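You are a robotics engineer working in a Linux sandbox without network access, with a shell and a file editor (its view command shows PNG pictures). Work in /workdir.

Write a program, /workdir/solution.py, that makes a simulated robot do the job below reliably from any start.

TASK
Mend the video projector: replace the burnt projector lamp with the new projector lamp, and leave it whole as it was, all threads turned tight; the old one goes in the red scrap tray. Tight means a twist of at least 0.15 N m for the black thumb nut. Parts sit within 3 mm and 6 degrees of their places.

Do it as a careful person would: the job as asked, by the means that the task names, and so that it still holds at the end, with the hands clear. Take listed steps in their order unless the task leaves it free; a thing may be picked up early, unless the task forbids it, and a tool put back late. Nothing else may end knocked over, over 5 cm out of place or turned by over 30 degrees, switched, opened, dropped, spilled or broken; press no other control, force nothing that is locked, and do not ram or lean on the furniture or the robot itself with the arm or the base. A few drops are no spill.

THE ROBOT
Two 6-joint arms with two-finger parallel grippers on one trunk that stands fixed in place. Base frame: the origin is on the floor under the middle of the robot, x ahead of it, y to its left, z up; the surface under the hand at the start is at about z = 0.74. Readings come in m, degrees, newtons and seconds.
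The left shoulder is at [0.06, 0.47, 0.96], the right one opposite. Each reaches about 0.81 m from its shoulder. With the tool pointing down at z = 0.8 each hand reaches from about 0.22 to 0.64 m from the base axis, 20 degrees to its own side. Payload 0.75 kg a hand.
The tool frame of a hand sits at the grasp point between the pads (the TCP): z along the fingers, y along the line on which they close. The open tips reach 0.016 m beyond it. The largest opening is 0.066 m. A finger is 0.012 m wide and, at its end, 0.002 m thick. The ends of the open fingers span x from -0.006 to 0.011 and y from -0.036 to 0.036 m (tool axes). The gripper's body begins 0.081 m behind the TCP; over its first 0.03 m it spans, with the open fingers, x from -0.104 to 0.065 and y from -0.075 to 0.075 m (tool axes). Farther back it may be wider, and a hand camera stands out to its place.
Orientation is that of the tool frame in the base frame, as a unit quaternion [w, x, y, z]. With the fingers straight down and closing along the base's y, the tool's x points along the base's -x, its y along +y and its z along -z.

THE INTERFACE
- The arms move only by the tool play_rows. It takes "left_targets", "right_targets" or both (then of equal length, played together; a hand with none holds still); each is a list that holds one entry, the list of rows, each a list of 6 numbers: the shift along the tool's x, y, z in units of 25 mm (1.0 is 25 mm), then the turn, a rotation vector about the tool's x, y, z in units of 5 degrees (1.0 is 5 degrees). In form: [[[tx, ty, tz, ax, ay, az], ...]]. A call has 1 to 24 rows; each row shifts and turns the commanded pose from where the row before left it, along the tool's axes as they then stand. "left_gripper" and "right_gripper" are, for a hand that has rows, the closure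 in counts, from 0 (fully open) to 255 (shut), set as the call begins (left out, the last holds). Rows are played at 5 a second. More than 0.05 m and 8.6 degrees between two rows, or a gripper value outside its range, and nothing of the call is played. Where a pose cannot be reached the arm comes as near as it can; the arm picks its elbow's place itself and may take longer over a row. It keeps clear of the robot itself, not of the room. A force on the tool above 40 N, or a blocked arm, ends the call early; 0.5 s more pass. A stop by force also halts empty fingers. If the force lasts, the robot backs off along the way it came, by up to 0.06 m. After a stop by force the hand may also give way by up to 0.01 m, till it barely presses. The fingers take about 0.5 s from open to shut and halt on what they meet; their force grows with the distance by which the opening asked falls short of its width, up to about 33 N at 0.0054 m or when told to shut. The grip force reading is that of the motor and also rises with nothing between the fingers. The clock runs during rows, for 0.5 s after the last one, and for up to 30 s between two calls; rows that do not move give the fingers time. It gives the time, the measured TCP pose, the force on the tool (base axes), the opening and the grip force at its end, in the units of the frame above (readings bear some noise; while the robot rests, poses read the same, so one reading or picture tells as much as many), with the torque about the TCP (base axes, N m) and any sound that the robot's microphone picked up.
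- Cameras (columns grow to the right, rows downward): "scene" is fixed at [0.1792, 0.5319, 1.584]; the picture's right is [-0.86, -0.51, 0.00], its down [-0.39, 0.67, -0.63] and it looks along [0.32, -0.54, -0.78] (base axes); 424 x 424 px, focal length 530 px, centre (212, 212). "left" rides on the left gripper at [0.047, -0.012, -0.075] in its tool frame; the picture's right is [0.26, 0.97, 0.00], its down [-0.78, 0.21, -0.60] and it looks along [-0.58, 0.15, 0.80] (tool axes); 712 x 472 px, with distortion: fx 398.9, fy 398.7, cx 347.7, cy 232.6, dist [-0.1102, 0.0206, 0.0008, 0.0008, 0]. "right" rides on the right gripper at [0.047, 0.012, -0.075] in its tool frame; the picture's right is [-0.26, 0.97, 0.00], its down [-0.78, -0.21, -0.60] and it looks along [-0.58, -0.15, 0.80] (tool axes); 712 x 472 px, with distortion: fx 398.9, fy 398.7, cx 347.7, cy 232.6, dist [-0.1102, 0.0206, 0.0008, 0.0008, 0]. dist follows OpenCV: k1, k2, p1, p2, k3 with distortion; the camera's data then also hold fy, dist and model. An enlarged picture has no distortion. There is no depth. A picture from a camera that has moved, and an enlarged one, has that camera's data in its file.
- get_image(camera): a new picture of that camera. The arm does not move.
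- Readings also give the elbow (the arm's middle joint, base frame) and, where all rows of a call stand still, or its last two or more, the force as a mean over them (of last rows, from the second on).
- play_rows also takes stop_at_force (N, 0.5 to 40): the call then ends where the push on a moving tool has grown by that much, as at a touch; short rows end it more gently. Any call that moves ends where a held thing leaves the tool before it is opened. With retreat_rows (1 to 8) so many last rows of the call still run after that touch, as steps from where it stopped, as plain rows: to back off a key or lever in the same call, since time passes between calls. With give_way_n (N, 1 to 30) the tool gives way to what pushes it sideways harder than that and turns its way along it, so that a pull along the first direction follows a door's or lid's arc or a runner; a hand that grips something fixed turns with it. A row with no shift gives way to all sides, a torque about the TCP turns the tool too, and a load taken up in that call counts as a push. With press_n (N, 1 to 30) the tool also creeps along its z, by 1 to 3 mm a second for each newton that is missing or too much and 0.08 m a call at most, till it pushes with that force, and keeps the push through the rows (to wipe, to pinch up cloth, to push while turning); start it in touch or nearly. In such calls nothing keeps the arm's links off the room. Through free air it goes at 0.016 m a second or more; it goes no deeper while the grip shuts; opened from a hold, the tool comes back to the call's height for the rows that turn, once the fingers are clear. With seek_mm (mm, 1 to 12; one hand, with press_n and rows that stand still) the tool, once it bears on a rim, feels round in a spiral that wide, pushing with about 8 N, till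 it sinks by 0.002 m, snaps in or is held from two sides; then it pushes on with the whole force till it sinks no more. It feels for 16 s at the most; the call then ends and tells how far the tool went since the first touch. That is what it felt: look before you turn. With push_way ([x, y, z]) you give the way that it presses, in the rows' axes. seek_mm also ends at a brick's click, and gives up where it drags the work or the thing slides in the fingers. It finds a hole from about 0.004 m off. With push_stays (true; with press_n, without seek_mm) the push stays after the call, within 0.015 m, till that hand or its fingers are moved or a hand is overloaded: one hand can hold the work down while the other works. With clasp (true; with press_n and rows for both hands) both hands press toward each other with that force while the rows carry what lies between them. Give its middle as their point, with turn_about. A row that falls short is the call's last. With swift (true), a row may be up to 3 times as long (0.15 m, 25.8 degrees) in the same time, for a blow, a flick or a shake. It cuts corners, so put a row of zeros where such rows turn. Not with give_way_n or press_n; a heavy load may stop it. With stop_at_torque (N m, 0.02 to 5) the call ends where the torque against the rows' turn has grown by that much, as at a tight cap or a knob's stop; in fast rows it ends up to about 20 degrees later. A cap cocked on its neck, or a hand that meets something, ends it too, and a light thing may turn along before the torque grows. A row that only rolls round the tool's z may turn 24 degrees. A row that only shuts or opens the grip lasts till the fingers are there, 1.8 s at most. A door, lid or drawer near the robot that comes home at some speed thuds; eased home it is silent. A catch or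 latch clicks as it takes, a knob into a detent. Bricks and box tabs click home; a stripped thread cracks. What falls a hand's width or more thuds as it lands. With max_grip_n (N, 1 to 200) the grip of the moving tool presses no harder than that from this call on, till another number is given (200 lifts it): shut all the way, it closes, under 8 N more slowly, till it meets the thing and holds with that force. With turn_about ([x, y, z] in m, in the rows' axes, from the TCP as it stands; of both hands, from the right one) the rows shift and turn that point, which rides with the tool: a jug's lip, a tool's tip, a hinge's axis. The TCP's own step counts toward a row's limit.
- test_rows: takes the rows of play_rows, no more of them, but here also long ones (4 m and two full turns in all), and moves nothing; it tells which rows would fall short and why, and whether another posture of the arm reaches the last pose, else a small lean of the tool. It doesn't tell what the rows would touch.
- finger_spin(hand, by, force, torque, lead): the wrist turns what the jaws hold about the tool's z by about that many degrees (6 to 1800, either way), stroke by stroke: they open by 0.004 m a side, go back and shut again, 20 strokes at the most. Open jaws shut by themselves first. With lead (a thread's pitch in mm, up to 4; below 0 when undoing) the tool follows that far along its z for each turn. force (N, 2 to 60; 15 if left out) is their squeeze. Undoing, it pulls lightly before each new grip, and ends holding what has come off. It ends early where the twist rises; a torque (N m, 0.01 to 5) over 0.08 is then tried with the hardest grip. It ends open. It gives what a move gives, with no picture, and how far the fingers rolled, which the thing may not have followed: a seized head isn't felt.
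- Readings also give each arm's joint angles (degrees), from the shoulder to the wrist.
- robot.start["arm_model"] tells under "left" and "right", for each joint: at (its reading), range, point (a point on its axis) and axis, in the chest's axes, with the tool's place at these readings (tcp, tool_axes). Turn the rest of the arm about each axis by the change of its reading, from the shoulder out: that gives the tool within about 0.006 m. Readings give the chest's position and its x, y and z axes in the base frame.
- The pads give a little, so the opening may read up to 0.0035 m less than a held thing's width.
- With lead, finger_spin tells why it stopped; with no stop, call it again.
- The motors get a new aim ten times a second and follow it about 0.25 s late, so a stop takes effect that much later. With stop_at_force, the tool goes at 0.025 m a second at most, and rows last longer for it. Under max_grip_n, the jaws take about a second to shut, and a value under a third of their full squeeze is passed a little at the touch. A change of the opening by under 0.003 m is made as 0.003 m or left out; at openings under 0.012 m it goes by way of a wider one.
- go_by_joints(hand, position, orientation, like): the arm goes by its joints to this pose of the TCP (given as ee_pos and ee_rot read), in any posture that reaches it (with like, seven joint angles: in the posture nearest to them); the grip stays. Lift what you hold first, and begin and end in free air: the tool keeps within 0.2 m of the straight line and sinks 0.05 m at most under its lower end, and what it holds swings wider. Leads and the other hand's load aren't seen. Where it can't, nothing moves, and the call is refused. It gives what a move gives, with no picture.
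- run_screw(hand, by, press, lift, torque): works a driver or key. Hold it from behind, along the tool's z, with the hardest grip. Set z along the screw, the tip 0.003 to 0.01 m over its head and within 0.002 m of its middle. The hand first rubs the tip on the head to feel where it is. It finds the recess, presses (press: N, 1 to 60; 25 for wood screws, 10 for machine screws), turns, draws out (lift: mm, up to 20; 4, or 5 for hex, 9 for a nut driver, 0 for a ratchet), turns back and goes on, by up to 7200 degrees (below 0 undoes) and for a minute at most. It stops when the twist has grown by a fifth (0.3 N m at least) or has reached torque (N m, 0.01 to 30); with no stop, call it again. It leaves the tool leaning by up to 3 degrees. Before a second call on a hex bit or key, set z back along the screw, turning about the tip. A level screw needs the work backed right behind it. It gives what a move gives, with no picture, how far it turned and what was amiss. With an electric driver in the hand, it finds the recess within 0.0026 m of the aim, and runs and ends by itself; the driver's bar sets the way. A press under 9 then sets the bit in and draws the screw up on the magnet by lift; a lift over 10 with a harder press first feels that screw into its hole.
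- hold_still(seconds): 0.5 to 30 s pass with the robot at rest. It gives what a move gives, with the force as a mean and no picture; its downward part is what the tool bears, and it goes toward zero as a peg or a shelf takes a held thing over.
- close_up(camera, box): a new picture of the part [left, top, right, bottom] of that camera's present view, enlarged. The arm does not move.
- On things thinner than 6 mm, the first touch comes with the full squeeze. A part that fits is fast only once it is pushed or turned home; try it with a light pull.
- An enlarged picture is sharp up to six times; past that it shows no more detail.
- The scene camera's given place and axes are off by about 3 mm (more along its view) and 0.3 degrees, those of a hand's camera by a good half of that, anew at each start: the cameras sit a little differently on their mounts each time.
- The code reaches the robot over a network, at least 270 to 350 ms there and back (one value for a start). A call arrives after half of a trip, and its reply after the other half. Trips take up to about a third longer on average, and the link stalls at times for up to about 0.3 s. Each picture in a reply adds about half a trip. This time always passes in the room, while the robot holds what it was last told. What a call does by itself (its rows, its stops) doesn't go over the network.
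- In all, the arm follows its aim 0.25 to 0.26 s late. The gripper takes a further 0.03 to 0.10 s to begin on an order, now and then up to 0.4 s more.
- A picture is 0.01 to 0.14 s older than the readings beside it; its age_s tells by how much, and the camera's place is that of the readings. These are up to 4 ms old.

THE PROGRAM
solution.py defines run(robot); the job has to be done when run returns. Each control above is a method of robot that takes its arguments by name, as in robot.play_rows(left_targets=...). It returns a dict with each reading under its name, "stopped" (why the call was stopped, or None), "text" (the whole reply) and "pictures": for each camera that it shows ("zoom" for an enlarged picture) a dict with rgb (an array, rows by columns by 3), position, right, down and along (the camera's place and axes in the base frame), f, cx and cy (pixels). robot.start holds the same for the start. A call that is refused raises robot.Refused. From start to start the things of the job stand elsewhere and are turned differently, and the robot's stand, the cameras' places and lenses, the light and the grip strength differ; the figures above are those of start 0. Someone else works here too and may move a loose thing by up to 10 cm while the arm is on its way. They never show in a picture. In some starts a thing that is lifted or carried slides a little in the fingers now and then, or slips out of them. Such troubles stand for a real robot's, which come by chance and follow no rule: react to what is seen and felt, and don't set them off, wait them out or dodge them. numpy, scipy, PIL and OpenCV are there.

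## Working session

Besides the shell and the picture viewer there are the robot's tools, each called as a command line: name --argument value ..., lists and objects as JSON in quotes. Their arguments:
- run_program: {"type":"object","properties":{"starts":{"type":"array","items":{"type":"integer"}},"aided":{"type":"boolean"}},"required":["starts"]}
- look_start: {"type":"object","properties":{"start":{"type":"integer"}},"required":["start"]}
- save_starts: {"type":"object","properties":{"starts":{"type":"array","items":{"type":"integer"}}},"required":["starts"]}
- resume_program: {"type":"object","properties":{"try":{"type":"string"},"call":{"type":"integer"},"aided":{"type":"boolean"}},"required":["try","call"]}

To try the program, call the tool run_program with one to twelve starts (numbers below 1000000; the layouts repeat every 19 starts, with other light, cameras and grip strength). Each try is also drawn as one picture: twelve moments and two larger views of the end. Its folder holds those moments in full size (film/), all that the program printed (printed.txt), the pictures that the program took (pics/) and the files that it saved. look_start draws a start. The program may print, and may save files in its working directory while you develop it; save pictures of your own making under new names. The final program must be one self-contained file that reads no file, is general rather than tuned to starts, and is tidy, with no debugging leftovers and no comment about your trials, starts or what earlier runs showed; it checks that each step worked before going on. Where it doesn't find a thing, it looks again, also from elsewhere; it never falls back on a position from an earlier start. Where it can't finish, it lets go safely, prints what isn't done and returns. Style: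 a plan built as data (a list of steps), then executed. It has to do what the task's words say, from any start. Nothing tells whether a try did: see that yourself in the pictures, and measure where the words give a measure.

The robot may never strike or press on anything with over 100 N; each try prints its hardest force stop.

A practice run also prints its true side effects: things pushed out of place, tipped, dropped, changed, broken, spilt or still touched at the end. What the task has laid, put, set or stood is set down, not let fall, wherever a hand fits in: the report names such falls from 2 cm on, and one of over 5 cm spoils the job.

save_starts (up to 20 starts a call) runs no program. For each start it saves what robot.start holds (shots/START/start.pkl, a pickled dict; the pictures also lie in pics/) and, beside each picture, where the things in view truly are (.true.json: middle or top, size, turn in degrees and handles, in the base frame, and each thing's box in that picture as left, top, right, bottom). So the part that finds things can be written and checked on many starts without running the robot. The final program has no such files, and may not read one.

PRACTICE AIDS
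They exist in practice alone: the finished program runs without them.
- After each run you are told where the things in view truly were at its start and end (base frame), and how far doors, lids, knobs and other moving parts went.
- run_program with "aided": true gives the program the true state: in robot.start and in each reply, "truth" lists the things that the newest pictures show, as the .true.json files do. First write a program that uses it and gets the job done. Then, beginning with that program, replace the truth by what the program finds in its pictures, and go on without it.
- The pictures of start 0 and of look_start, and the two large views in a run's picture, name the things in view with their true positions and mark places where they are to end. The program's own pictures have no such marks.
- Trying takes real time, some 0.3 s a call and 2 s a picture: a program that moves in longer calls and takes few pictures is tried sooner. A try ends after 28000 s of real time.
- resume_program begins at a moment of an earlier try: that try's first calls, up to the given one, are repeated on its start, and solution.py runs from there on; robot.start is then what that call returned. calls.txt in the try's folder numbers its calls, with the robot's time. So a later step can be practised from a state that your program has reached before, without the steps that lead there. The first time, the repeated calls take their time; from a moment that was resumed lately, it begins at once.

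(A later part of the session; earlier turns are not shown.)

```bash
cd /workdir; cat src/d_arm.py src/e_things.py
```

```text
# ---------------------------------------------------------------- arms

JOINTS = [0, 1, 3, 4, 5, 6]
FRICTION = np.radians([0.2, 0.4, 0.35, 0.15, 0.15, 0.3])
WEIGHTLESS = np.array([1, 0, 0, 0, 0, 1], bool)
LIGHT_JOINTS = np.array([1, 0, 0, 1, 1, 1], bool)
LEVER = np.array([1, 1, 1, 0.3, 0.3, 0.3])
STRAIGHT = np.radians(26)
WRIST_LIMIT = 163
TOUCH = 5


class Arm:
    """One arm. Its poses are true ones: the readings, put right by what its camera has shown.

    The joints rest short of their aim, so each aim leads the wanted angle by the joint's friction
    and by what the readings have shown to be missing.
    """

    def __init__(self, bot, side):
        self.bot, self.side = bot, side
        start = bot.robot.start
        model = start["arm_model"][side]
        chest = pose(start["chest position"], nearest_rotation(start["chest axes"]))
        self.zero = np.radians(model["at"])[JOINTS]
        self.limits = np.radians(model["range"])[JOINTS]
        self.points = apply(chest, model["point"])[JOINTS]
        self.axes = unit(np.array(model["axis"]) @ chest[:3, :3].T)[JOINTS]
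        self.tool = chest @ pose(model["tcp"], nearest_rotation(model["tool_axes"]))
        self.roll_sign = np.sign(self.axes[5] @ self.tool[:3, 2])
        self.sent, self.q = self.reading(), self.joints()
        self.home = pose((0.33, np.sign(self.points[0][1]) * 0.42, 1.02)) @ DOWN
        self.error, self.lead, self.sense = np.zeros((3, 6))
        self.sighted, self.aligned, self.load = None, False, None
        self.mount, self.calibrated = inverse(self.reading()) @ camera_of(start["pictures"][side]), False
        self.calibrate(start["pictures"][side])

    def calibrate(self, picture):
        """Find the camera's true place on the hand from how it sees the open fingers."""
        shape, view = jaws(self.get("grip_width"), np.sign(self.mount[1, 3])), View(picture, self.mount)
        seen, share, _ = view.find(shape, np.eye(4), self.mount, (3, 3, 5, 0.2, 0.2, 0.2), 36, 0)
        if share > 0.6:
            self.mount, self.calibrated = inverse(seen) @ self.mount, True

    def forward(self, q):
        """Tool pose as read, and its Jacobian."""
        T, axes, points = np.eye(4), [], []
        for axis, point, angle in zip(self.axes, self.points, q - self.zero):
            axes.append(T[:3, :3] @ axis)
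            points.append(apply(T, point))
            R = cv2.Rodrigues(axis * angle)[0]
            T = T @ pose(point - R @ point, R)
        T = T @ self.tool
        return T, np.vstack([np.cross(axes, T[:3, 3] - np.array(points)).T, np.array(axes).T])

    def solve(self, T, q):
        """Joint angles near q for the read pose T; the elbow stops short of being straight."""
        q = q.copy()
        for _ in range(50):
            now, J = self.forward(q)
            J, miss = J * LEVER[:, None], gap(now, T) * LEVER
            step = np.linalg.solve(J.T @ J + 1e-7 * np.eye(6), J.T @ miss)
            if q[2] + step[2] < STRAIGHT:
                bend = max(STRAIGHT - q[2], -0.3)
                step = np.insert(np.linalg.lstsq(np.delete(J, 2, 1), miss - J[:, 2] * bend, rcond=None)[0], 2, bend)
            q += step / max(1, np.abs(step).max() / 0.3)
            if np.abs(step).max() < 1e-5:
                break
        return q

    def get(self, name):
        return self.bot.state[f"{self.side}_{name}"]

    def reading(self):
        return pose(self.get("ee_pos"), Rotation.from_quat(np.roll(self.get("ee_rot"), -1)).as_matrix())

    def joints(self):
        return self.solve(self.reading(), np.radians(self.get("joint angles"))[JOINTS])

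    def at(self):
        return nudged(self.reading(), self.error)

    def goal(self):
        return nudged(self.forward(self.q)[0], self.error)

    def joints_for(self, T, near):
        return self.solve(nudged(T, -self.error), near)

    def heading(self, point):
        """Direction of a point from the shoulder, in degrees."""
        x, y = point[:2] - self.points[0][:2]
        return np.degrees(np.arctan2(y, x))

    def strain(self, T):
        """Degrees by which the pose T takes the joints past their comfortable range, and the wrist's roll."""
        outward = turn("z", self.heading(T[:3, 3]))
        roll = (yaw_of(outward) - yaw_of(T) + 180) % 360 - 180
        q = self.joints_for(T @ turn("z", -roll), self.joints_for(pose(T[:3, 3]) @ outward @ DOWN, self.zero))
        miss = np.linalg.norm(gap(nudged(self.forward(q)[0], self.error), T @ turn("z", -roll)) * LEVER)
        room = np.degrees(np.minimum(q - self.limits[:, 0], self.limits[:, 1] - q)[:5].min())
        return max(38 - np.degrees(q[2]) + miss / MM, 8 - room, abs(roll) - WRIST_LIMIT + 8, 0), roll

    def wrist(self):
        """Roll of the wrist about the tool's z, in degrees."""
        return np.degrees(self.q[5]) * self.roll_sign

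    def send(self, aims, closure=None, **options):
        """Play commanded poses as rows; gives the reason of a stop, or None."""
        if closure is not None:
            options[f"{self.side}_gripper"] = int(closure)
        rows = []
        for aim in aims:
            step = untwist(inverse(self.sent) @ aim)
            limit = 23.95 if np.abs(step[:5]).max() < 1e-7 else 8.5
            count = int(max(np.linalg.norm(step[:3]) / 0.049, np.degrees(np.linalg.norm(step[3:])) / limit)) + 1
            for i in range(count):
                shift = twist(step * i / count)[:3, :3].T @ step[:3]
                rows.append(np.round(np.r_[shift / 0.025, np.degrees(step[3:]) / 5] / count, 6).tolist())
            self.sent = aim
        for first in range(0, len(rows), 24):
            reply = self.bot.call("play_rows", **{f"{self.side}_targets": [rows[first:first + 24]]}, **options)
            if "now the measured" in reply["text"]:
                self.sent = self.reading()
            if reply["stopped"]:
                self.q, self.sense = self.joints(), np.zeros(6)
                return reply["stopped"]
        return None

    def aim(self):
        return self.forward(self.q + self.lead + FRICTION * self.sense)[0]

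    def follow(self, path, rest=0, **options):
        """Go through a list of joint angles."""
        moving = np.ptp([self.q] + path, axis=0) > np.radians(0.3)
        self.lead[moving & WEIGHTLESS] = 0
        aims = []
        for q in path:
            self.sense = np.where(moving, np.sign(q - self.q), self.sense)
            self.q = q
            aims.append(self.aim())
        return self.send(aims + aims[-1:] * rest, **options)

    def route(self, T, step):
        """Joint angles along a straight line to T, turning the way round that the wrist allows."""
        start = self.goal()
        shift = T[:3, 3] - start[:3, 3]
        short = (yaw_of(T) - yaw_of(start) + 180) % 360 - 180
        for swing in (short, short - 360 * np.sign(short)):
            rest = gap(start, turn("z", -swing) @ T)[3:]
            angle = np.hypot(swing, np.degrees(np.linalg.norm(rest)))
            count = int(np.ceil(max(np.linalg.norm(shift) / step, angle / 7, 1)))
            path = [self.q]
            for t in np.arange(1, count + 1) / count:
                R = (turn("z", swing * t) @ nudged(start, np.r_[0, 0, 0, rest * t]))[:3, :3]
                path.append(self.joints_for(pose(start[:3, 3] + shift * t, R), path[-1]))
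            if abs(np.degrees(path[-1][5])) < WRIST_LIMIT + 14:
                break
        return path[1:]

    def move(self, T, step=0.03, **options):
        """Move through free air."""
        stopped = self.follow(self.route(T, step), **options)
        if stopped:
            raise Trouble(f"the {self.side} arm was {stopped}")

    def correct(self, T, point, whole):
        """Lead the joints by what is missing to T: all of them, or the wrist alone for a point's place in plan."""
        now, q = self.at(), self.joints()
        missing = self.q - q
        if not whole:
            J = self.forward(q)[1]
            J[:3] += np.cross(J[3:].T, now[:3, :3] @ point).T
            miss = np.r_[(apply(T, point) - apply(now, point))[:2], gap(now, T)[5]]
            missing = np.r_[0, 0, 0, np.linalg.solve(J[[0, 1, 5], 3:], miss)]
        self.sense = np.where(LIGHT_JOINTS & (np.abs(missing) > np.radians(0.08)), np.sign(missing), self.sense)
        self.lead = np.clip(self.lead + 0.8 * missing, -0.07, 0.07)

    def settle(self, T, within=1.5 * MM, height=3 * MM, point=np.zeros(3), tries=6):
        """Move to T and correct until a point that rides with the tool is there."""
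        for attempt in range(tries):
            miss, turned = apply(T, point) - apply(self.at(), point), np.degrees(gap(self.at(), T)[3:])
            aside, upright = np.linalg.norm(miss[:2]), abs(miss[2]) < height and np.linalg.norm(turned[:2]) < 1.5
            if upright and aside < within and abs(turned[2]) < within / MM:
                return True
            if attempt == 0 and np.linalg.norm(gap(self.goal(), T) * LEVER) > 1 * MM:
                self.move(T, 0.008, rest=1)
            else:
                self.correct(T, point, not upright or aside > 3.5 * MM)
                self.send([self.aim()] * 2)
        return False

    def sink(self, T, point=np.zeros(3), guided=0.0, beyond=0.0):
        """Lower the tool step by step to T, or beyond, until it bears on something. A point is kept over its place
        while it is higher than where something guides it. Gives the height over T at which it came to rest."""
        limit = np.inf
        for _ in range(25):
            height = self.at()[2, 3] - T[2, 3]
            if self.get("force")[2] > limit:
                break
            self.relax(keep_aim=True)
            if height < 1.2 * MM - beyond:
                break
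            if height > guided:
                self.correct(T, point, False)
            to_go = height - guided if height > guided - 3 * MM else height
            step = min(max(0.6 * to_go, 2.5 * MM), 15 * MM, height + beyond + 0.5 * MM)
            if self.follow(self.route(up(-step) @ self.goal(), 3 * MM), rest=1):
                break
            limit = min(limit, np.clip(self.get("force")[2], 1.5, 7) + TOUCH)
        return self.at()[2, 3] - T[2, 3]

    def relax(self, keep_aim=False):
        """Make the present height the wanted one: either that stops the pressing, or the joints' lead takes it up."""
        q = self.joints_for(up(self.at()[2, 3] - self.goal()[2, 3]) @ self.goal(), self.q)
        self.lead, self.q = self.lead + keep_aim * (self.q - q), q

    def roll(self, degrees, wait=1, rate=23.9, **options):
        """Turn about the tool's z alone, after some still rows for the fingers."""
        start, count = self.aim(), int(np.ceil(abs(degrees) / rate))
        aims = [start] * wait + [start @ turn("z", degrees * (i + 1) / count) for i in range(count)]
        self.q = self.q + np.r_[np.zeros(5), np.radians(degrees) * self.roll_sign]
        return self.send(aims, **options)

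    def fingers(self, closure, rows=4, **options):
        return self.send([self.aim()] * rows, closure, **options)


# ---------------------------------------------------------------- things

BOARD, CASE_TOP = 0.752, 0.830
CLEAR_HEIGHT = CASE_TOP + 56 * MM
FINGERTIP = 17 * MM
HOVER = 45 * MM
PITCH, THREAD = 1 * MM, 6 * MM
STROKE = 2 * WRIST_LIMIT
MOST_LEAN = 21
WIDEST = 66 * MM


def at_mm(x, y, z=0):
    return pose(np.array([x, y, z]) * MM)


class Thing:
    """A thing of the job. It rides on a base (another thing, a hand or None for the room).

    room: its ground plan and height; grip: the tool's pose on it; handle: the x and y size of what the fingers
    take; force: how hard they hold; seat: its place in the projector; entry: the height over the seat from which
    it is guided; spots: where each hand likes to lay it aside.
    """

    def __init__(self, name, shape, room, grip=None, handle=(0, 0), force=200, seat=None, entry=0, spots=None):
        self.name, self.shape, self.room, self.grip, self.seat, self.spots = name, shape, room, grip, seat, spots
        self.handle, self.force, self.entry = np.array(handle) * MM, force, entry * MM
        self.base, self.local, self.width = None, None, 0.0

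    def span(self, grip):
        """The width between the fingers in a grip."""
        return self.handle[np.abs(grip[:2, 1]).argmax()]

    @property
    def closure(self):
        """How far the fingers may close and still pass it."""
        return 255 * (1 - max(self.width + 13 * MM, 38 * MM) / WIDEST)

    def at(self):
        return self.local if self.base is None else self.base.at() @ self.local

    def put(self, base, T):
        self.base, self.local = base, T if base is None else inverse(base.at()) @ T

    def ground(self, T, margin=0.0):
        x0, x1, y0, y1, _ = self.room
        corners = oblong(x0 - margin, x1 + margin, y0 - margin, y1 + margin)
        return apply(T, np.c_[corners, np.zeros(4)] * MM)[:, :2].astype(np.float32)


def make_things():
    lamp = dict(room=(-35, 35, -29, 29, 67), grip=at_mm(-22.7, 0, 71) @ DOWN @ turn("z", 90), handle=(11.5, 31),
                seat=at_mm(0, 0, -52), entry=52, spots={"right": (-165, 0), "left": (-165, 100)})
    nut = dict(shape=NUT, room=(-13, 13, -13, 13, 14), grip=at_mm(0, 0, 20) @ DOWN, handle=(25, 25), force=25,
               entry=6, spots={"right": (-180, -165), "left": (-180, 165)})
    things = [
        Thing("projector", PROJECTOR, (-111, 95, -85, 195, 111)),
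        Thing("tray", TRAY, (-62, 62, -62, 62, 28)),
        Thing("old lamp", OLD_LAMP, **lamp),
        Thing("new lamp", NEW_LAMP, **lamp),
        Thing("bar", BAR, (-10, 10, -64, 64, 18), at_mm(0, 0, 26) @ DOWN, handle=(13.8, 39.6),
              seat=at_mm(0, 0), entry=STUD_TOP, spots={"right": (-165, -30), "left": (-165, 30)}),
        Thing("cover", COVER, (-48, 48, -72, 72, 36), at_mm(0, 0, 40.5) @ DOWN, handle=(56, 12),
              seat=at_mm(0, 0), entry=STUD_TOP - 18, spots={"right": (-90, -180), "left": (-150, 285)}),
        Thing("right nut", seat=at_mm(0, -STUD, 21), **nut),
        Thing("left nut", seat=at_mm(0, STUD, 21), **nut)]
    return {thing.name: thing for thing in things}
```

```bash
cd /workdir; cat src/f_job.py
```

```text
# ---------------------------------------------------------------- the job

class Job:
    def __init__(self, robot):
        self.robot, self.state = robot, dict(robot.start)
        self.arms = [Arm(self, "right"), Arm(self, "left")]
        self.things = make_things()
        self.projector, self.cover, self.tray = (self.things[name] for name in ("projector", "cover", "tray"))
        self.board = None

    def call(self, name, **arguments):
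        reply = getattr(self.robot, name)(**arguments)
        self.state.update(reply)
        return reply

    # ------------------------------------------------------------ seeing

    def shoot(self, camera):
        self.picture = self.call("get_image", camera=camera)["pictures"][camera]
        for arm in self.arms:
            if arm.side == camera and not arm.calibrated and arm.get("grip_width") > WIDEST - 3 * MM:
                arm.calibrate(self.picture)

    def view(self, arm, thing):
        """The last picture, with all that may hide a thing in it."""
        view = View(self.picture, arm.at() @ arm.mount)
        view.solids = [(arm.at(), finger) for finger in fingers(arm.get("grip_width"))]
        for other in self.things.values():
            if other is not thing and other.local is not None:
                view.solids += [(other.at(), solid) for solid in other.shape.solids]
        return view

    def sight(self, arm, thing, roam=0.0):
        """Find a standing thing in the last picture. Its height and level tell the hand's error, the rest its place."""
        hand, expected, view = arm.at(), thing.at(), self.view(arm, thing)
        pivot = pose(hand[:3, 3])
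        way = 0.45 if arm.sighted is None else min(0.45, np.linalg.norm(gap(arm.sighted, hand) * LEVER ** 2))
        upright = (1 + 15 * way, 0.5 + 12 * way, 0.5 + 12 * way)
        near = view.find(thing.shape, expected, pivot, (3 + 60 * way, 3 + 60 * way, *upright, 1 + 20 * way), 16, 0)
        far = view.find(thing.shape, expected, pivot, (50, 50, *upright, 30), 80, 180 if roam else 9, roam)
        seen, share, count = far if merit(far) > 1.15 * merit(near) else near
        if share < thing.shape.needs or count < 30:
            return False
        fix = twist(np.r_[0, 0, 0, np.cross(seen[:3, 2], Z)])
        fix = pivot @ fix @ inverse(pivot)
        fix = up(expected[2, 3] - (fix @ seen)[2, 3]) @ fix
        if not arm.aligned and self.projector in (thing, thing.base):
            fix, arm.aligned = expected @ inverse(seen), True
        arm.error = gap(arm.reading(), fix @ hand)
        if thing.shape.period and not roam:
            arm.sighted = arm.at()
        seen = pose((fix @ seen)[:3, 3]) @ turn("z", yaw_of(fix @ seen))
        if thing.base is None:
            thing.local = seen
        else:
            thing.base.local = seen @ inverse(thing.local)
        return True

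    def sight_load(self, arm):
        """Find in the last picture how the held thing sits in the fingers."""
        thing, view = arm.load, self.view(arm, arm.load)
        seen, share, count = view.find(thing.shape, thing.at(), arm.at(), (4, 1, 4, 2, 5, 2), 24, 0)
        if share < 0.8 * thing.shape.needs or count < 20:
            return False
        thing.put(arm, seen)
        return True

    def stands(self, arm, thing, T):
        """How a thing stands in the last picture, seen from the place T; None if it isn't near."""
        seen, share, count = self.view(arm, thing).find(thing.shape, T, T, (3, 3, 4, 3, 3, 4), 24, 0)
        return untwist(inverse(T) @ seen) if share > 0.8 * thing.shape.needs and count >= 20 else None

    def landmark(self, thing):
        """What to look at for a thing's place."""
        if thing.base is not self.projector:
            return thing
        return self.cover if self.cover.base is self.projector else self.projector

    def search(self, arm, thing):
        """Look for a thing from several places above where it was thought to be."""
        middle = thing.at()[:3, 3]
        for back, swing in ((0.08, 0), (0.18, 0), (0.0, 0), (0.1, 18), (0.1, -18)):
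            distance = np.clip(np.linalg.norm(middle[:2] - arm.points[0][:2]) - back, 0.24, 0.48)
            outward = pose(arm.points[0] * [1, 1, 0]) @ turn("z", arm.heading(middle) + swing)
            self.travel(arm, outward @ pose((distance, 0, 1.0)) @ DOWN)
            self.shoot(arm.side)
            if self.sight(arm, thing, roam=0.13):
                return
        raise Trouble(f"the {thing.name} is not to be seen")

    # ------------------------------------------------------------ planning

    def facing(self, arm, thing, T):
        """A round thing's pose turned away from the shoulder; any other as it is."""
        return T if thing.shape.period else pose(T[:3, 3]) @ turn("z", arm.heading(T[:3, 3]))

    def reaches(self, arm, thing, grip, place, ease=0):
        """Roll of the wrist with which an arm holds a thing at a place and above it; None if it can't."""
        T = self.facing(arm, thing, place) @ grip
        for lift, slack in ((max(HOVER, thing.entry + 10 * MM), 2), (max(CLEAR_HEIGHT - place[2, 3], 0), 20), (0, 0.1)):
            strain, roll = arm.strain(up(lift) @ T)
            if strain > slack + ease:
                return None
        return roll

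    def carries_to(self, arm, place):
        return self.reaches(arm, arm.load, inverse(arm.load.local), place, 7) is not None

    def choose_grip(self, thing, places, most=MOST_LEAN):
        """The hand and the grip, leaning as little as may be, that serve at all the places; None if there is none."""
        options = []
        for arm in self.arms:
            distance = max(np.linalg.norm(place[:2, 3] - arm.points[0][:2]) for place in places)
            for flip in (0, 180, 90, 270) if thing.shape.period else (0,):
                upright = thing.grip @ turn("z", flip) @ up(10 * MM)
                if distance > 0.72 or thing.span(upright) > WIDEST - 20 * MM:
                    continue
                for lean in sorted(range(-most, most + 1, 3), key=abs):
                    grip = up(abs(lean) * 0.08 * MM) @ upright @ turn("y", lean) @ up(-10 * MM)
                    rolls = [self.reaches(arm, thing, grip, place) for place in places]
                    if None not in rolls:
                        options.append((abs(lean) + np.abs(rolls).max() / 25 + 20 * distance + flip % 180 / 5, arm, grip))
                        break
        return min(options, key=lambda option: option[0])[1:] if options else None

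    def free_spot(self, thing, side, usable):
        """The usable place on the board that is clear of all things and nearest to a hand's liking."""
        x0, _, y0, y1, height = thing.room
        others = [(other.ground(other.at()), 12 if height > 20 else 50 if other.room[4] > 60 else 30)
                  for other in self.things.values() if other is not thing and other.base is None]
        spots = [(x, y) for x in range(-180, -59, 15) for y in range(-180, 301, 15)
                 if x + x0 > -215 and y + y0 > -260 and y + y1 < 360]
        for spot in sorted(spots, key=lambda spot: np.abs(np.subtract(spot, thing.spots[side])) @ (3, 1)):
            T = self.board @ at_mm(*spot)
            if not any(cv2.intersectConvexConvex(thing.ground(T, margin), ground)[0] > 0
                       for ground, margin in others) and usable(T):
                return T
        raise Trouble(f"there is no room to lay the {thing.name} down")

    # ------------------------------------------------------------ moving

    def travel(self, arm, T):
        """Go to T over the top of all things, with the other arm out of the way."""
        for other in self.arms:
            if other is not arm and np.linalg.norm(other.goal()[:3, 3] - other.home[:3, 3]) > 0.04:
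                self.go_over(other, other.home)
        self.go_over(arm, T)

    def go_over(self, arm, T):
        start = arm.goal()
        if np.linalg.norm(gap(start, T)[[0, 1, 5]] * LEVER[[0, 1, 5]] ** 2) > 0.03:
            safe = CLEAR_HEIGHT + (arm.at()[2, 3] - arm.load.at()[2, 3] if arm.load else FINGERTIP)
            if arm.at()[2, 3] < safe - 6 * MM:
                arm.settle(up(safe - start[2, 3]) @ start, 10 * MM, 8 * MM, tries=3)
            if T[2, 3] < safe:
                arm.move(up(safe - T[2, 3]) @ T)
        arm.move(T, 0.025)
        self.check_load(arm)

    def check_load(self, arm):
        thing = arm.load
        if thing and not self.spans(arm, thing):
            T = thing.at()
            thing.put(None, pose((*T[:2, 3], BOARD)) @ turn("z", yaw_of(T)))
            arm.load = None
            raise Trouble(f"the {thing.name} has left the fingers")

    def spans(self, arm, thing):
        return -5 * MM < arm.get("grip_width") - thing.width < 3 * MM

    def hover(self, arm, landmark, target):
        """Go to a pose, given as a function, that depends on a landmark, and look until the two agree."""
        for _ in range(4):
            self.travel(arm, target())
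            self.shoot(arm.side)
            if not self.sight(arm, landmark):
                return False
            if np.linalg.norm(gap(arm.goal(), target()) * LEVER) < 10 * MM:
                break
        return True

    def approach(self, thing, choose):
        """Bring an open hand over a thing, wherever it has got to; gives the hand and its grip."""
        for _ in range(3):
            choice, landmark = choose(), self.landmark(thing)
            if choice is None:
                raise Trouble(f"the {thing.name} is out of reach")
            arm, grip = choice
            thing.width = thing.span(grip)
            if self.hover(arm, landmark, lambda: up(HOVER) @ self.facing(arm, thing, thing.at()) @ grip):
                return arm, grip
            self.search(arm, landmark)
        raise Trouble(f"the {thing.name} can't be made out from above")

    def straddle(self, arm, thing, T):
        """Lower the fingers on either side of a thing."""
        arm.move(up(20 * MM) @ T, 0.008, closure=thing.closure, rest=1)
        arm.settle(up(20 * MM) @ T, 2 * MM, 4 * MM)
        if arm.sink(T) > 3.5 * MM:
            self.rise(arm)
            raise Trouble(f"the fingers don't get down at the {thing.name}")

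    def rise(self, arm):
        arm.move(up(arm.at()[2, 3] + HOVER + 5 * MM - arm.goal()[2, 3]) @ arm.goal(), 0.012)
        arm.fingers(0, 2)

    def pick(self, thing, choose):
        arm, grip = self.approach(thing, choose)
        T = self.facing(arm, thing, thing.at())
        self.straddle(arm, thing, T @ grip)
        arm.fingers(255, 6, max_grip_n=thing.force)
        if not self.spans(arm, thing):
            arm.fingers(thing.closure)
            self.rise(arm)
            raise Trouble(f"the fingers have missed the {thing.name}")
        lift = 14 * MM + thing.entry * (thing.base is self.projector)
        arm.load, thing.base, thing.local = thing, arm, inverse(grip)
        arm.settle(up(lift) @ T @ grip, 10 * MM, 8 * MM, tries=3)
        self.check_load(arm)
        self.shoot(arm.side)
        self.sight_load(arm)

    def holding(self, arm, T):
        """The hand's pose that brings its load to T."""
        return self.facing(arm, arm.load, T) @ inverse(arm.load.local)

    def let_go(self, arm, base, T):
        thing, arm.load = arm.load, None
        arm.relax()
        arm.fingers(thing.closure)
        thing.put(base, self.facing(arm, thing, T) if base is None else T)
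        self.rise(arm)

    def set_down(self, arm, T, rim=0.0):
        """Set the load down on a level surface, over a rim of some height."""
        thing = arm.load
        self.travel(arm, up(rim + 25 * MM) @ self.holding(arm, T))
        self.shoot(arm.side)
        self.sight_load(arm)
        arm.settle(up(rim + 18 * MM) @ self.holding(arm, T), 3 * MM, 6 * MM)
        height = arm.sink(self.holding(arm, T), beyond=8 * MM)
        self.check_load(arm)
        if height > 9 * MM:
            raise Trouble(f"something is under the {thing.name}")
        self.let_go(arm, None, T)

    def insert(self, arm, seat):
        """Lower the load into its seat in the projector, trying again where it catches."""
        thing, projector = arm.load, self.projector
        landmark = self.cover if self.cover.base is projector else projector

        def target(height):
            return up(height) @ self.holding(arm, projector.at() @ seat)

        above = max(thing.entry + 25 * MM, CLEAR_HEIGHT - (projector.at() @ seat)[2, 3])
        if not self.hover(arm, landmark, lambda: target(above)):
            self.search(arm, landmark)
            self.hover(arm, landmark, lambda: target(above))
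        self.sight_load(arm)
        for attempt in range(12):
            arm.settle(target(thing.entry + 10 * MM), 3 * MM, 3 * MM)
            self.check_load(arm)
            self.shoot(arm.side)
            self.sight_load(arm)
            self.sight(arm, landmark)
            aside = turn("z", 137.5 * attempt) @ pose((0.45 * MM * np.sqrt(max(attempt - 1, 0)), 0, 0))
            point = apply(thing.local, Z * (thing.entry - STUD_TOP * MM) * -(thing is self.cover))
            shift = pose(aside[:3, 3])
            arm.settle(shift @ target(thing.entry + 7 * MM), 0.6 * MM, 4 * MM, point)
            height = arm.sink(shift @ target(0), point, thing.entry, 3 * MM)
            self.check_load(arm)
            if height < 3 * MM:
                return self.let_go(arm, projector, projector.at() @ seat)
            arm.move(target(thing.entry + 20 * MM), 0.008)
        raise Trouble(f"the {thing.name} doesn't go into its place")

    def bring(self, thing, goal):
        """Take a thing in a grip that serves at its goal too, by way of the board if one hand can't well do both."""
        if thing.base not in self.arms:
            best = self.choose_grip(thing, [goal])
            most = max(12, round(tilt_of(best[1])) + 3) if best else MOST_LEAN
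            self.pick(thing, lambda: (self.choose_grip(thing, [thing.at(), goal], most)
                                      or self.choose_grip(thing, [thing.at()])))
        arm = thing.base
        if not self.carries_to(arm, goal):
            self.set_down(arm, self.free_spot(
                thing, arm.side, lambda T: self.carries_to(arm, T) and self.choose_grip(thing, [T, goal], 15)))
            self.pick(thing, lambda: self.choose_grip(thing, [thing.at(), goal]))
        return thing.base

    # ------------------------------------------------------------ threads

    def reach_nut(self, nut, way):
        """Put the open fingers round a nut on its stud, with the wrist wound up for a stroke."""
        arm, grip = self.approach(nut, lambda: self.choose_grip(nut, [nut.at()]))
        arm.roll(-way * WRIST_LIMIT - arm.wrist())
        self.straddle(arm, nut, self.on_nut(arm, nut, grip))
        return arm, grip

    def on_nut(self, arm, nut, grip):
        T = self.facing(arm, nut, nut.at()) @ grip
        return T @ turn("z", np.degrees(untwist(inverse(T) @ arm.goal())[5]))

    def stroke(self, arm, nut, grip, way, **options):
        """Turn a nut as far as the wrist goes; gives the degrees that it turned and the reason of a stop."""
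        if abs(way * WRIST_LIMIT + arm.wrist()) > 15:
            arm.roll(-way * WRIST_LIMIT - arm.wrist(), wait=2, closure=nut.closure)
        self.shoot(arm.side)
        self.sight(arm, self.cover)
        arm.settle(self.on_nut(arm, nut, grip), 1.6 * MM, 2.5 * MM, point=Z * 10 * MM)
        start = arm.wrist()
        stopped = arm.roll(way * WRIST_LIMIT - start, wait=5, closure=255, max_grip_n=nut.force, **options)
        if not self.spans(arm, nut):
            arm.fingers(nut.closure)
            self.rise(arm)
            raise Trouble(f"the fingers have lost the {nut.name}")
        turned = arm.wrist() - start
        rise = np.clip(nut.local[2, 3] - nut.seat[2, 3] - turned / 360 * PITCH, 0, THREAD)
        nut.local = up(rise) @ nut.seat
        return turned, stopped

    # ------------------------------------------------------------ steps

    def survey(self):
        right, left = self.arms
        for arm in self.arms:
            arm.move(arm.home, closure=0)
        self.shoot("scene")
        guess = pose((0.46, -0.03, CASE_TOP))
        whole = Shape([PROJECTOR.edges, COVER.edges], COVER.solids)
        view = View(self.picture, camera_of(self.picture))
        T, share, _ = view.find(whole, guess, guess, (100, 100, 1, 0.3, 0.3, 30), 40, 36, 0.2)
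        self.projector.put(None, pose((*T[:2, 3], CASE_TOP)) @ turn("z", yaw_of(T)) if share > 0.35 else guess)
        for name in ("old lamp", "bar", "cover", "right nut", "left nut"):
            self.things[name].base, self.things[name].local = self.projector, self.things[name].seat
        if share <= 0.35:
            right.aligned = True
            self.search(right, self.cover)
        self.board = up(BOARD - CASE_TOP) @ self.projector.at()
        for arm, thing, place in ((left, self.things["new lamp"], at_mm(30, 280)), (right, self.tray, at_mm(40, -190))):
            thing.put(None, self.board @ place)
            self.search(arm, thing)

    def undo(self, nut):
        arm, grip = self.reach_nut(nut, -1)
        turned = 0
        while -turned < 360 * (THREAD / PITCH + 0.9):
            turned += self.stroke(arm, nut, grip, -1)[0]
        arm.fingers(nut.closure)
        self.rise(arm)

    def lay_aside(self, thing):
        if thing.base not in self.arms:
            self.pick(thing, lambda: self.choose_grip(thing, [thing.at()]))
        arm = thing.base
        self.set_down(arm, self.free_spot(thing, arm.side, lambda T: self.carries_to(arm, T)))

    def scrap(self, thing):
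        def goal():
            return pose(self.tray.at()[:3, 3] + Z * 4 * MM, self.board[:3, :3])

        arm = self.bring(thing, goal())
        if not self.hover(arm, self.tray, lambda: up(CLEAR_HEIGHT - BOARD) @ self.holding(arm, goal())):
            self.search(arm, self.tray)
        self.set_down(arm, goal(), rim=24 * MM)

    def fit(self, thing):
        seat = thing.seat if thing.shape.period else up(THREAD) @ thing.seat
        self.insert(self.bring(thing, self.projector.at() @ seat), seat)

    def tighten(self, nut):
        arm, grip = self.reach_nut(nut, 1)
        turned = 0
        while turned < 360 * (THREAD / PITCH + 3):
            slow = turned + STROKE > 360 * (THREAD / PITCH - 0.5)
            more, stopped = self.stroke(arm, nut, grip, 1, rate=8 if slow else 23.9, stop_at_torque=0.2)
            turned += more
            if stopped:
                break
        arm.fingers(nut.closure)
        self.rise(arm)

    def withdraw(self):
        for arm in self.arms:
            self.go_over(arm, arm.home)


PLAN = [
    ("survey",),
    ("undo", "right nut"), ("lay_aside", "right nut"),
    ("undo", "left nut"), ("lay_aside", "left nut"),
    ("lay_aside", "cover"),
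    ("lay_aside", "bar"),
    ("scrap", "old lamp"),
    ("fit", "new lamp"),
    ("fit", "bar"),
    ("fit", "cover"),
    ("fit", "right nut"), ("tighten", "right nut"),
    ("fit", "left nut"), ("tighten", "left nut"),
    ("withdraw",),
]
```

```bash
cd /workdir; cat src/z_dev.py build.py fake.py dv4.py mont.py
```

```text
# ================================================================ development harness
import pickle, base64, traceback, time
np.set_printoptions(precision=1, suppress=True, linewidth=200, floatmode="fixed")
JOB = [None]
def log(*a):
    with open("log.txt", "a") as f: print(f"{JOB[0].state['time_s']:6.1f}", *a, file=f)
def d6(x): return f"{x[:3]*1e3}{np.degrees(x[3:])}"
def wrap(cls, name, before=None, after=None):
    f = getattr(cls, name)
    def g(s, *a, **k):
        b = before(s, *a, **k) if before else None
        r = f(s, *a, **k)
        if after: after(s, b, r, *a, **k)
        return r
    setattr(cls, name, g)
FITS = []; N = [0, 0]
wrap(View, "find", after=lambda s, b, r, shape, *a, **k: FITS.append((s, shape, r)))
def mark(tag):
    v, shape, r = max(FITS, key=lambda f: merit(f[2])); im = JOB[0].canvas
    for u in v.edges(shape, r[0])[1]: cv2.circle(im, (int(u[0]*16), int(u[1]*16)), 14, (0, 255, 0), -1, cv2.LINE_AA, 4)
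    cv2.imwrite(f"v{N[0]:03d}.jpg", im, [cv2.IMWRITE_JPEG_QUALITY, 88])
    t = " ".join(f"{f[2][1]:.2f}/{f[2][2]}" for f in FITS); FITS.clear(); return f"v{N[0]:03d} {tag} {t}"
def shot(s, b, r, camera):
    pic = dict(s.picture); pic["rgb"] = cv2.imencode(".png", pic["rgb"])[1]
    pickle.dump(dict(pic=pic, camera=camera, snap=snap(s), state={k: v for k, v in s.state.items() if k not in ("pictures", "arm_model")}), open(f"v{N[0]:03d}.pkl", "wb"))
wrap(Job, "shoot", after=shot)
def fresh(s, b, r, name, **k):
    if name == "get_image": N[0] += 1; s.canvas = r["pictures"][k["camera"]]["rgb"][:, :, ::-1].copy(); FITS.clear()
wrap(Job, "call", after=fresh)
wrap(Job, "sight", lambda s, arm, t, roam=0: (arm.error.copy(), t.at()), lambda s, b, r, arm, t, roam=0: log(mark(f"sight {arm.side[0]} {t.name}"), "OK" if r else "FAIL", "err", d6(arm.error), "moved", gap(b[1], t.at())[:2]*1e3, f"{np.degrees(gap(b[1], t.at())[5]):.1f}"))
wrap(Job, "sight_load", lambda s, arm: arm.load.local, lambda s, b, r, arm: log(mark(f"load {arm.load.name}"), "OK" if r else "FAIL", "change", d6(gap(b, arm.load.local))))
wrap(Job, "stands", after=lambda s, b, r, arm, t, T: log(mark(f"stands {t.name}"), None if r is None else d6(r)))
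def called(s, b, r, name, **k):
    N[1] += 1
    extra = [l for l in r["text"].split("\n") if "sound" in l.lower() or "short" in l.lower() or "heard" in l.lower()]
    if r.get("stopped") or extra or name == "finger_spin": log("  !!", name, r.get("stopped"), extra, r["text"][:300] if name == "finger_spin" else "")
wrap(Job, "call", after=called)
def traced(s, b, r, aims, closure=None, **k):
    import sys
    f, names = sys._getframe(2), []
    while f and len(names) < 3:
        if f.f_code.co_name not in ("g", "follow"): names.append(f.f_code.co_name)
        f = f.f_back
    with open("trace.txt", "a") as o: print(f"{s.bot.state['time_s']:6.1f} {s.side[0]} {'<'.join(names)[:24]:24s} n{len(aims):2d} z{s.at()[2,3]*1e3:6.1f} off", d6(gap(s.goal(), s.at())), "aim-q", " ".join(f"{v:5.2f}" for v in np.degrees(s.q + s.lead + FRICTION * s.sense - s.joints())), "F", np.round(s.get("force")).astype(int), f"w{s.get('grip_width')*1e3:.1f}", file=o)
    with open("trace.pkl", "ab") as o: pickle.dump(dict(t=s.bot.state["time_s"], side=s.side, who=names, n=len(aims), q=s.q, aim=s.q + s.lead + FRICTION * s.sense, at=s.joints(), F=s.get("force"), M=s.get("moment"), stop=r), o)
wrap(Arm, "send", after=traced)
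wrap(Arm, "calibrate", lambda s, p: s.mount, lambda s, b, r, p: print("mount", s.side, s.calibrated, d6(gap(b, s.mount))) if not s.calibrated else None)
def pt(s, T, point=np.zeros(3)):
    e = gap(T, s.at()); e[:3] = apply(s.at(), point) - apply(T, point); return d6(e)
wrap(Arm, "settle", lambda s, *a, **k: N[1], lambda s, b, r, T, within=0.0015, height=0, point=np.zeros(3), **k: (N[1] > b and within < 0.005) and log("  settle", r, N[1]-b, pt(s, T, point)))
wrap(Arm, "sink", lambda s, *a, **k: N[1], lambda s, b, r, T, point=np.zeros(3), *a, **k: log("  sink", N[1]-b, pt(s, T, point), "F", s.get("force")))
wrap(Job, "stroke", after=lambda s, b, r, arm, nut, grip, way, **k: log("  stroke", f"{r[0]:.0f}", pt(arm, s.on_nut(arm, nut, grip), Z*0.01), "w", arm.get("grip_width"), "M", arm.get("moment")[2]))
wrap(Job, "choose_grip", after=lambda s, b, r, t, *a: log("  grip", t.name, r and (r[0].side, round(tilt_of(r[1])), round(yaw_of(r[1])))))
wrap(Job, "free_spot", after=lambda s, b, r, t, *a: log("  spot", t.name, (inverse(s.board) @ r)[:2, 3]*1e3))
def snap(job):
    ref = lambda o: None if o is None else getattr(o, "side", None) or o.name
    return dict(t=job.state["time_s"], n=N[0], board=job.board,
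        arms={a.side: {k: (ref(v) if k == "load" else v) for k, v in a.__dict__.items() if k != "bot"} for a in job.arms},
        things={n: (ref(t.base), t.local, t.width) for n, t in job.things.items()})
def restore(robot, d):
    job = Job.__new__(Job); job.robot = robot; job.state = dict(robot.start); job.things = make_things(); job.arms = []
    job.projector, job.cover, job.tray = (job.things[n] for n in ("projector", "cover", "tray")); job.board = d["board"]; N[0] = d["n"]
    for side, v in d["arms"].items():
        a = Arm.__new__(Arm); a.__dict__.update(v); a.bot = job; a.load = job.things.get(v["load"]); job.arms.append(a)
    names = {**job.things, **{a.side: a for a in job.arms}, None: None}
    for n, (b, T, w) in d["things"].items(): job.things[n].base, job.things[n].local, job.things[n].width = names[b], T, w
    return job
def run(robot):
    job = JOB[0] = restore(robot, pickle.loads(base64.b64decode(BLOB))) if BLOB else Job(robot)
    for i, (action, *names) in list(enumerate(PLAN))[FIRST:LAST]:
        log("=====", i, action, names); pickle.dump(snap(job), open(f"ck{i}.pkl", "wb"))
        for attempt in range(3):
            try:
                getattr(job, action)(*(job.things[n] for n in names)); break
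            except Trouble as e:
                log("TROUBLE", e); print(i, action, names, e)
        else:
            return
    pickle.dump(snap(job), open(f"ck{LAST}.pkl", "wb")); log("DONE")
import sys,base64,pickle,os
# build.py [last] [run_dir first]   |  build.py final
parts=''.join(open(f'src/{f}.py').read() for f in ('a_math','b_shapes','c_vision','d_arm','e_things','f_job'))
a=sys.argv[1:]
if a and a[0]=='final': open('solution.py','w').write(parts+open('src/g_run.py').read()); sys.exit()
last=int(a[0]) if a else 99; blob=None; first=0
if len(a)>1:
    first=int(a[2]); raw=open(f'{a[1]}/ck{first}.pkl','rb').read(); blob=base64.b64encode(raw).decode(); t=pickle.loads(raw)['t']
    print('call',[l.split()[0] for l in open(a[1]+'/calls.txt') if l[0].isdigit() and abs(float(l.split()[1])-t)<0.051])
extra=open('src/y_try.py').read() if os.path.exists('src/y_try.py') else ''
open('solution.py','w').write(parts+open('src/z_dev.py').read()+extra+f'\nBLOB={blob!r}\nFIRST,LAST={first},{last}\n')
# dry run with a kinematic stand-in for the robot (no pictures): checks planning on all layouts
import sys,json,pickle,os,time
os.chdir('/workdir/tmp')
exec(''.join(open(f'/workdir/src/{f}.py').read() for f in ('a_math','b_shapes','c_vision','d_arm','e_things','f_job')))
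class R: pass
for s in map(int,sys.argv[1:]):
    r=R(); r.start=pickle.load(open(f'/workdir/shots/{s}/start.pkl','rb')); j=Job(r); tr={}
    for cam in ('left','right','scene'): tr.update({t['name']:t for t in json.load(open(f'/workdir/shots/{s}/pics/000_{cam}.true.json'))['things'] if 'centre' in t})
    P=lambda n,z: pose((*tr[n]['centre'][:2],z))@turn('z',tr[n]['yaw']+90)
    j.projector.put(None,P('grey lamp cover',CASE_TOP)); j.board=P('grey lamp cover',BOARD); j.tray.put(None,P('red scrap tray',BOARD)); j.things['new lamp'].put(None,P('new projector lamp',BOARD))
    for n in ("old lamp", "bar", "cover", "right nut", "left nut"): j.things[n].base,j.things[n].local=j.projector,j.things[n].seat
    out=[]; t0=time.time()
    def pick(t,choose):
        a,g=choose(); t.base,t.local,a.load=a,inverse(g),t; out.append(f"{t.name[0]+t.name.split()[-1][0]}:{a.side[0]}{tilt_of(g):.0f}/{t.span(g)*1e3:.0f}")
    def sd(a,T,rim=0): a.load.put(None,T); a.load=None; out[-1]+='(%d,%d)'%tuple(np.round((inverse(j.board)@T)[:2,3]*1e3))
    def ins(a,seat): a.load.base,a.load.local=j.projector,seat; a.load=None
    j.pick,j.set_down,j.insert,j.hover=pick,sd,ins,lambda *a: True
    try:
        for act,*n in PLAN:
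            if act in('lay_aside','scrap','fit'): getattr(j,act)(j.things[n[0]])
    except Exception as e: out.append(repr(e))
    print(s,' '.join(out),f'{time.time()-t0:.0f}s')
import sys,pickle,json,glob,os
exec(''.join(open(f'/workdir/src/{f}.py').read() for f in ('a_math','b_shapes','c_vision','d_arm','e_things','f_job')))
np.set_printoptions(precision=2, suppress=True, linewidth=200, floatmode="fixed")
def ld(f):
    d=pickle.load(open(f,'rb')); d['pic']['rgb']=cv2.imdecode(d['pic']['rgb'],1); return d
def reading(st,side): return pose(st[side+'_ee_pos'], Rotation.from_quat(np.roll(st[side+'_ee_rot'],-1)).as_matrix())
def toolview(pic,st,side): return View(pic,inverse(reading(st,side))@camera_of(pic))
def gam(im,g=0.5): return (255*(im/255.)**g).astype(np.uint8)

def mk(run,v):
    d=ld(f'{run}/v{v:03d}.pkl')
    class R: pass
    r=R(); r.start=pickle.load(open(f'/workdir/shots/0/start.pkl','rb')); j=Job(r); j.state.update(d['state']); j.picture=d['pic']; sn=d['snap']; j.board=sn['board']
    for a in j.arms: a.__dict__.update(sn['arms'][a.side]); a.load=j.things.get(a.load)
    names={**j.things,**{a.side:a for a in j.arms},None:None}
    for n,(b,T,w) in sn['things'].items(): j.things[n].base,j.things[n].local,j.things[n].width=names[b],T,w
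    return j,names.get(d['camera'])
import sys, cv2, numpy as np
# mont.py ncols scale files...
nc=int(sys.argv[1]); sc=float(sys.argv[2]); fs=sys.argv[3:]
ims=[]
for f in fs:
    im=cv2.imread(f)
    if im is None: print('missing',f); continue
    im=cv2.resize(im,None,fx=sc,fy=sc,interpolation=cv2.INTER_AREA if sc<1 else cv2.INTER_CUBIC)
    cv2.putText(im,f.split('/')[-1][:-4],(4,16),0,0.5,(0,255,0),1); ims.append(im)
H=max(i.shape[0] for i in ims); W=max(i.shape[1] for i in ims)
nr=-(-len(ims)//nc); out=np.zeros((nr*H,nc*W,3),np.uint8)
for k,im in enumerate(ims): out[k//nc*H:k//nc*H+im.shape[0],k%nc*W:k%nc*W+im.shape[1]]=im
cv2.imwrite('/workdir/tmp/a.png',out)
```

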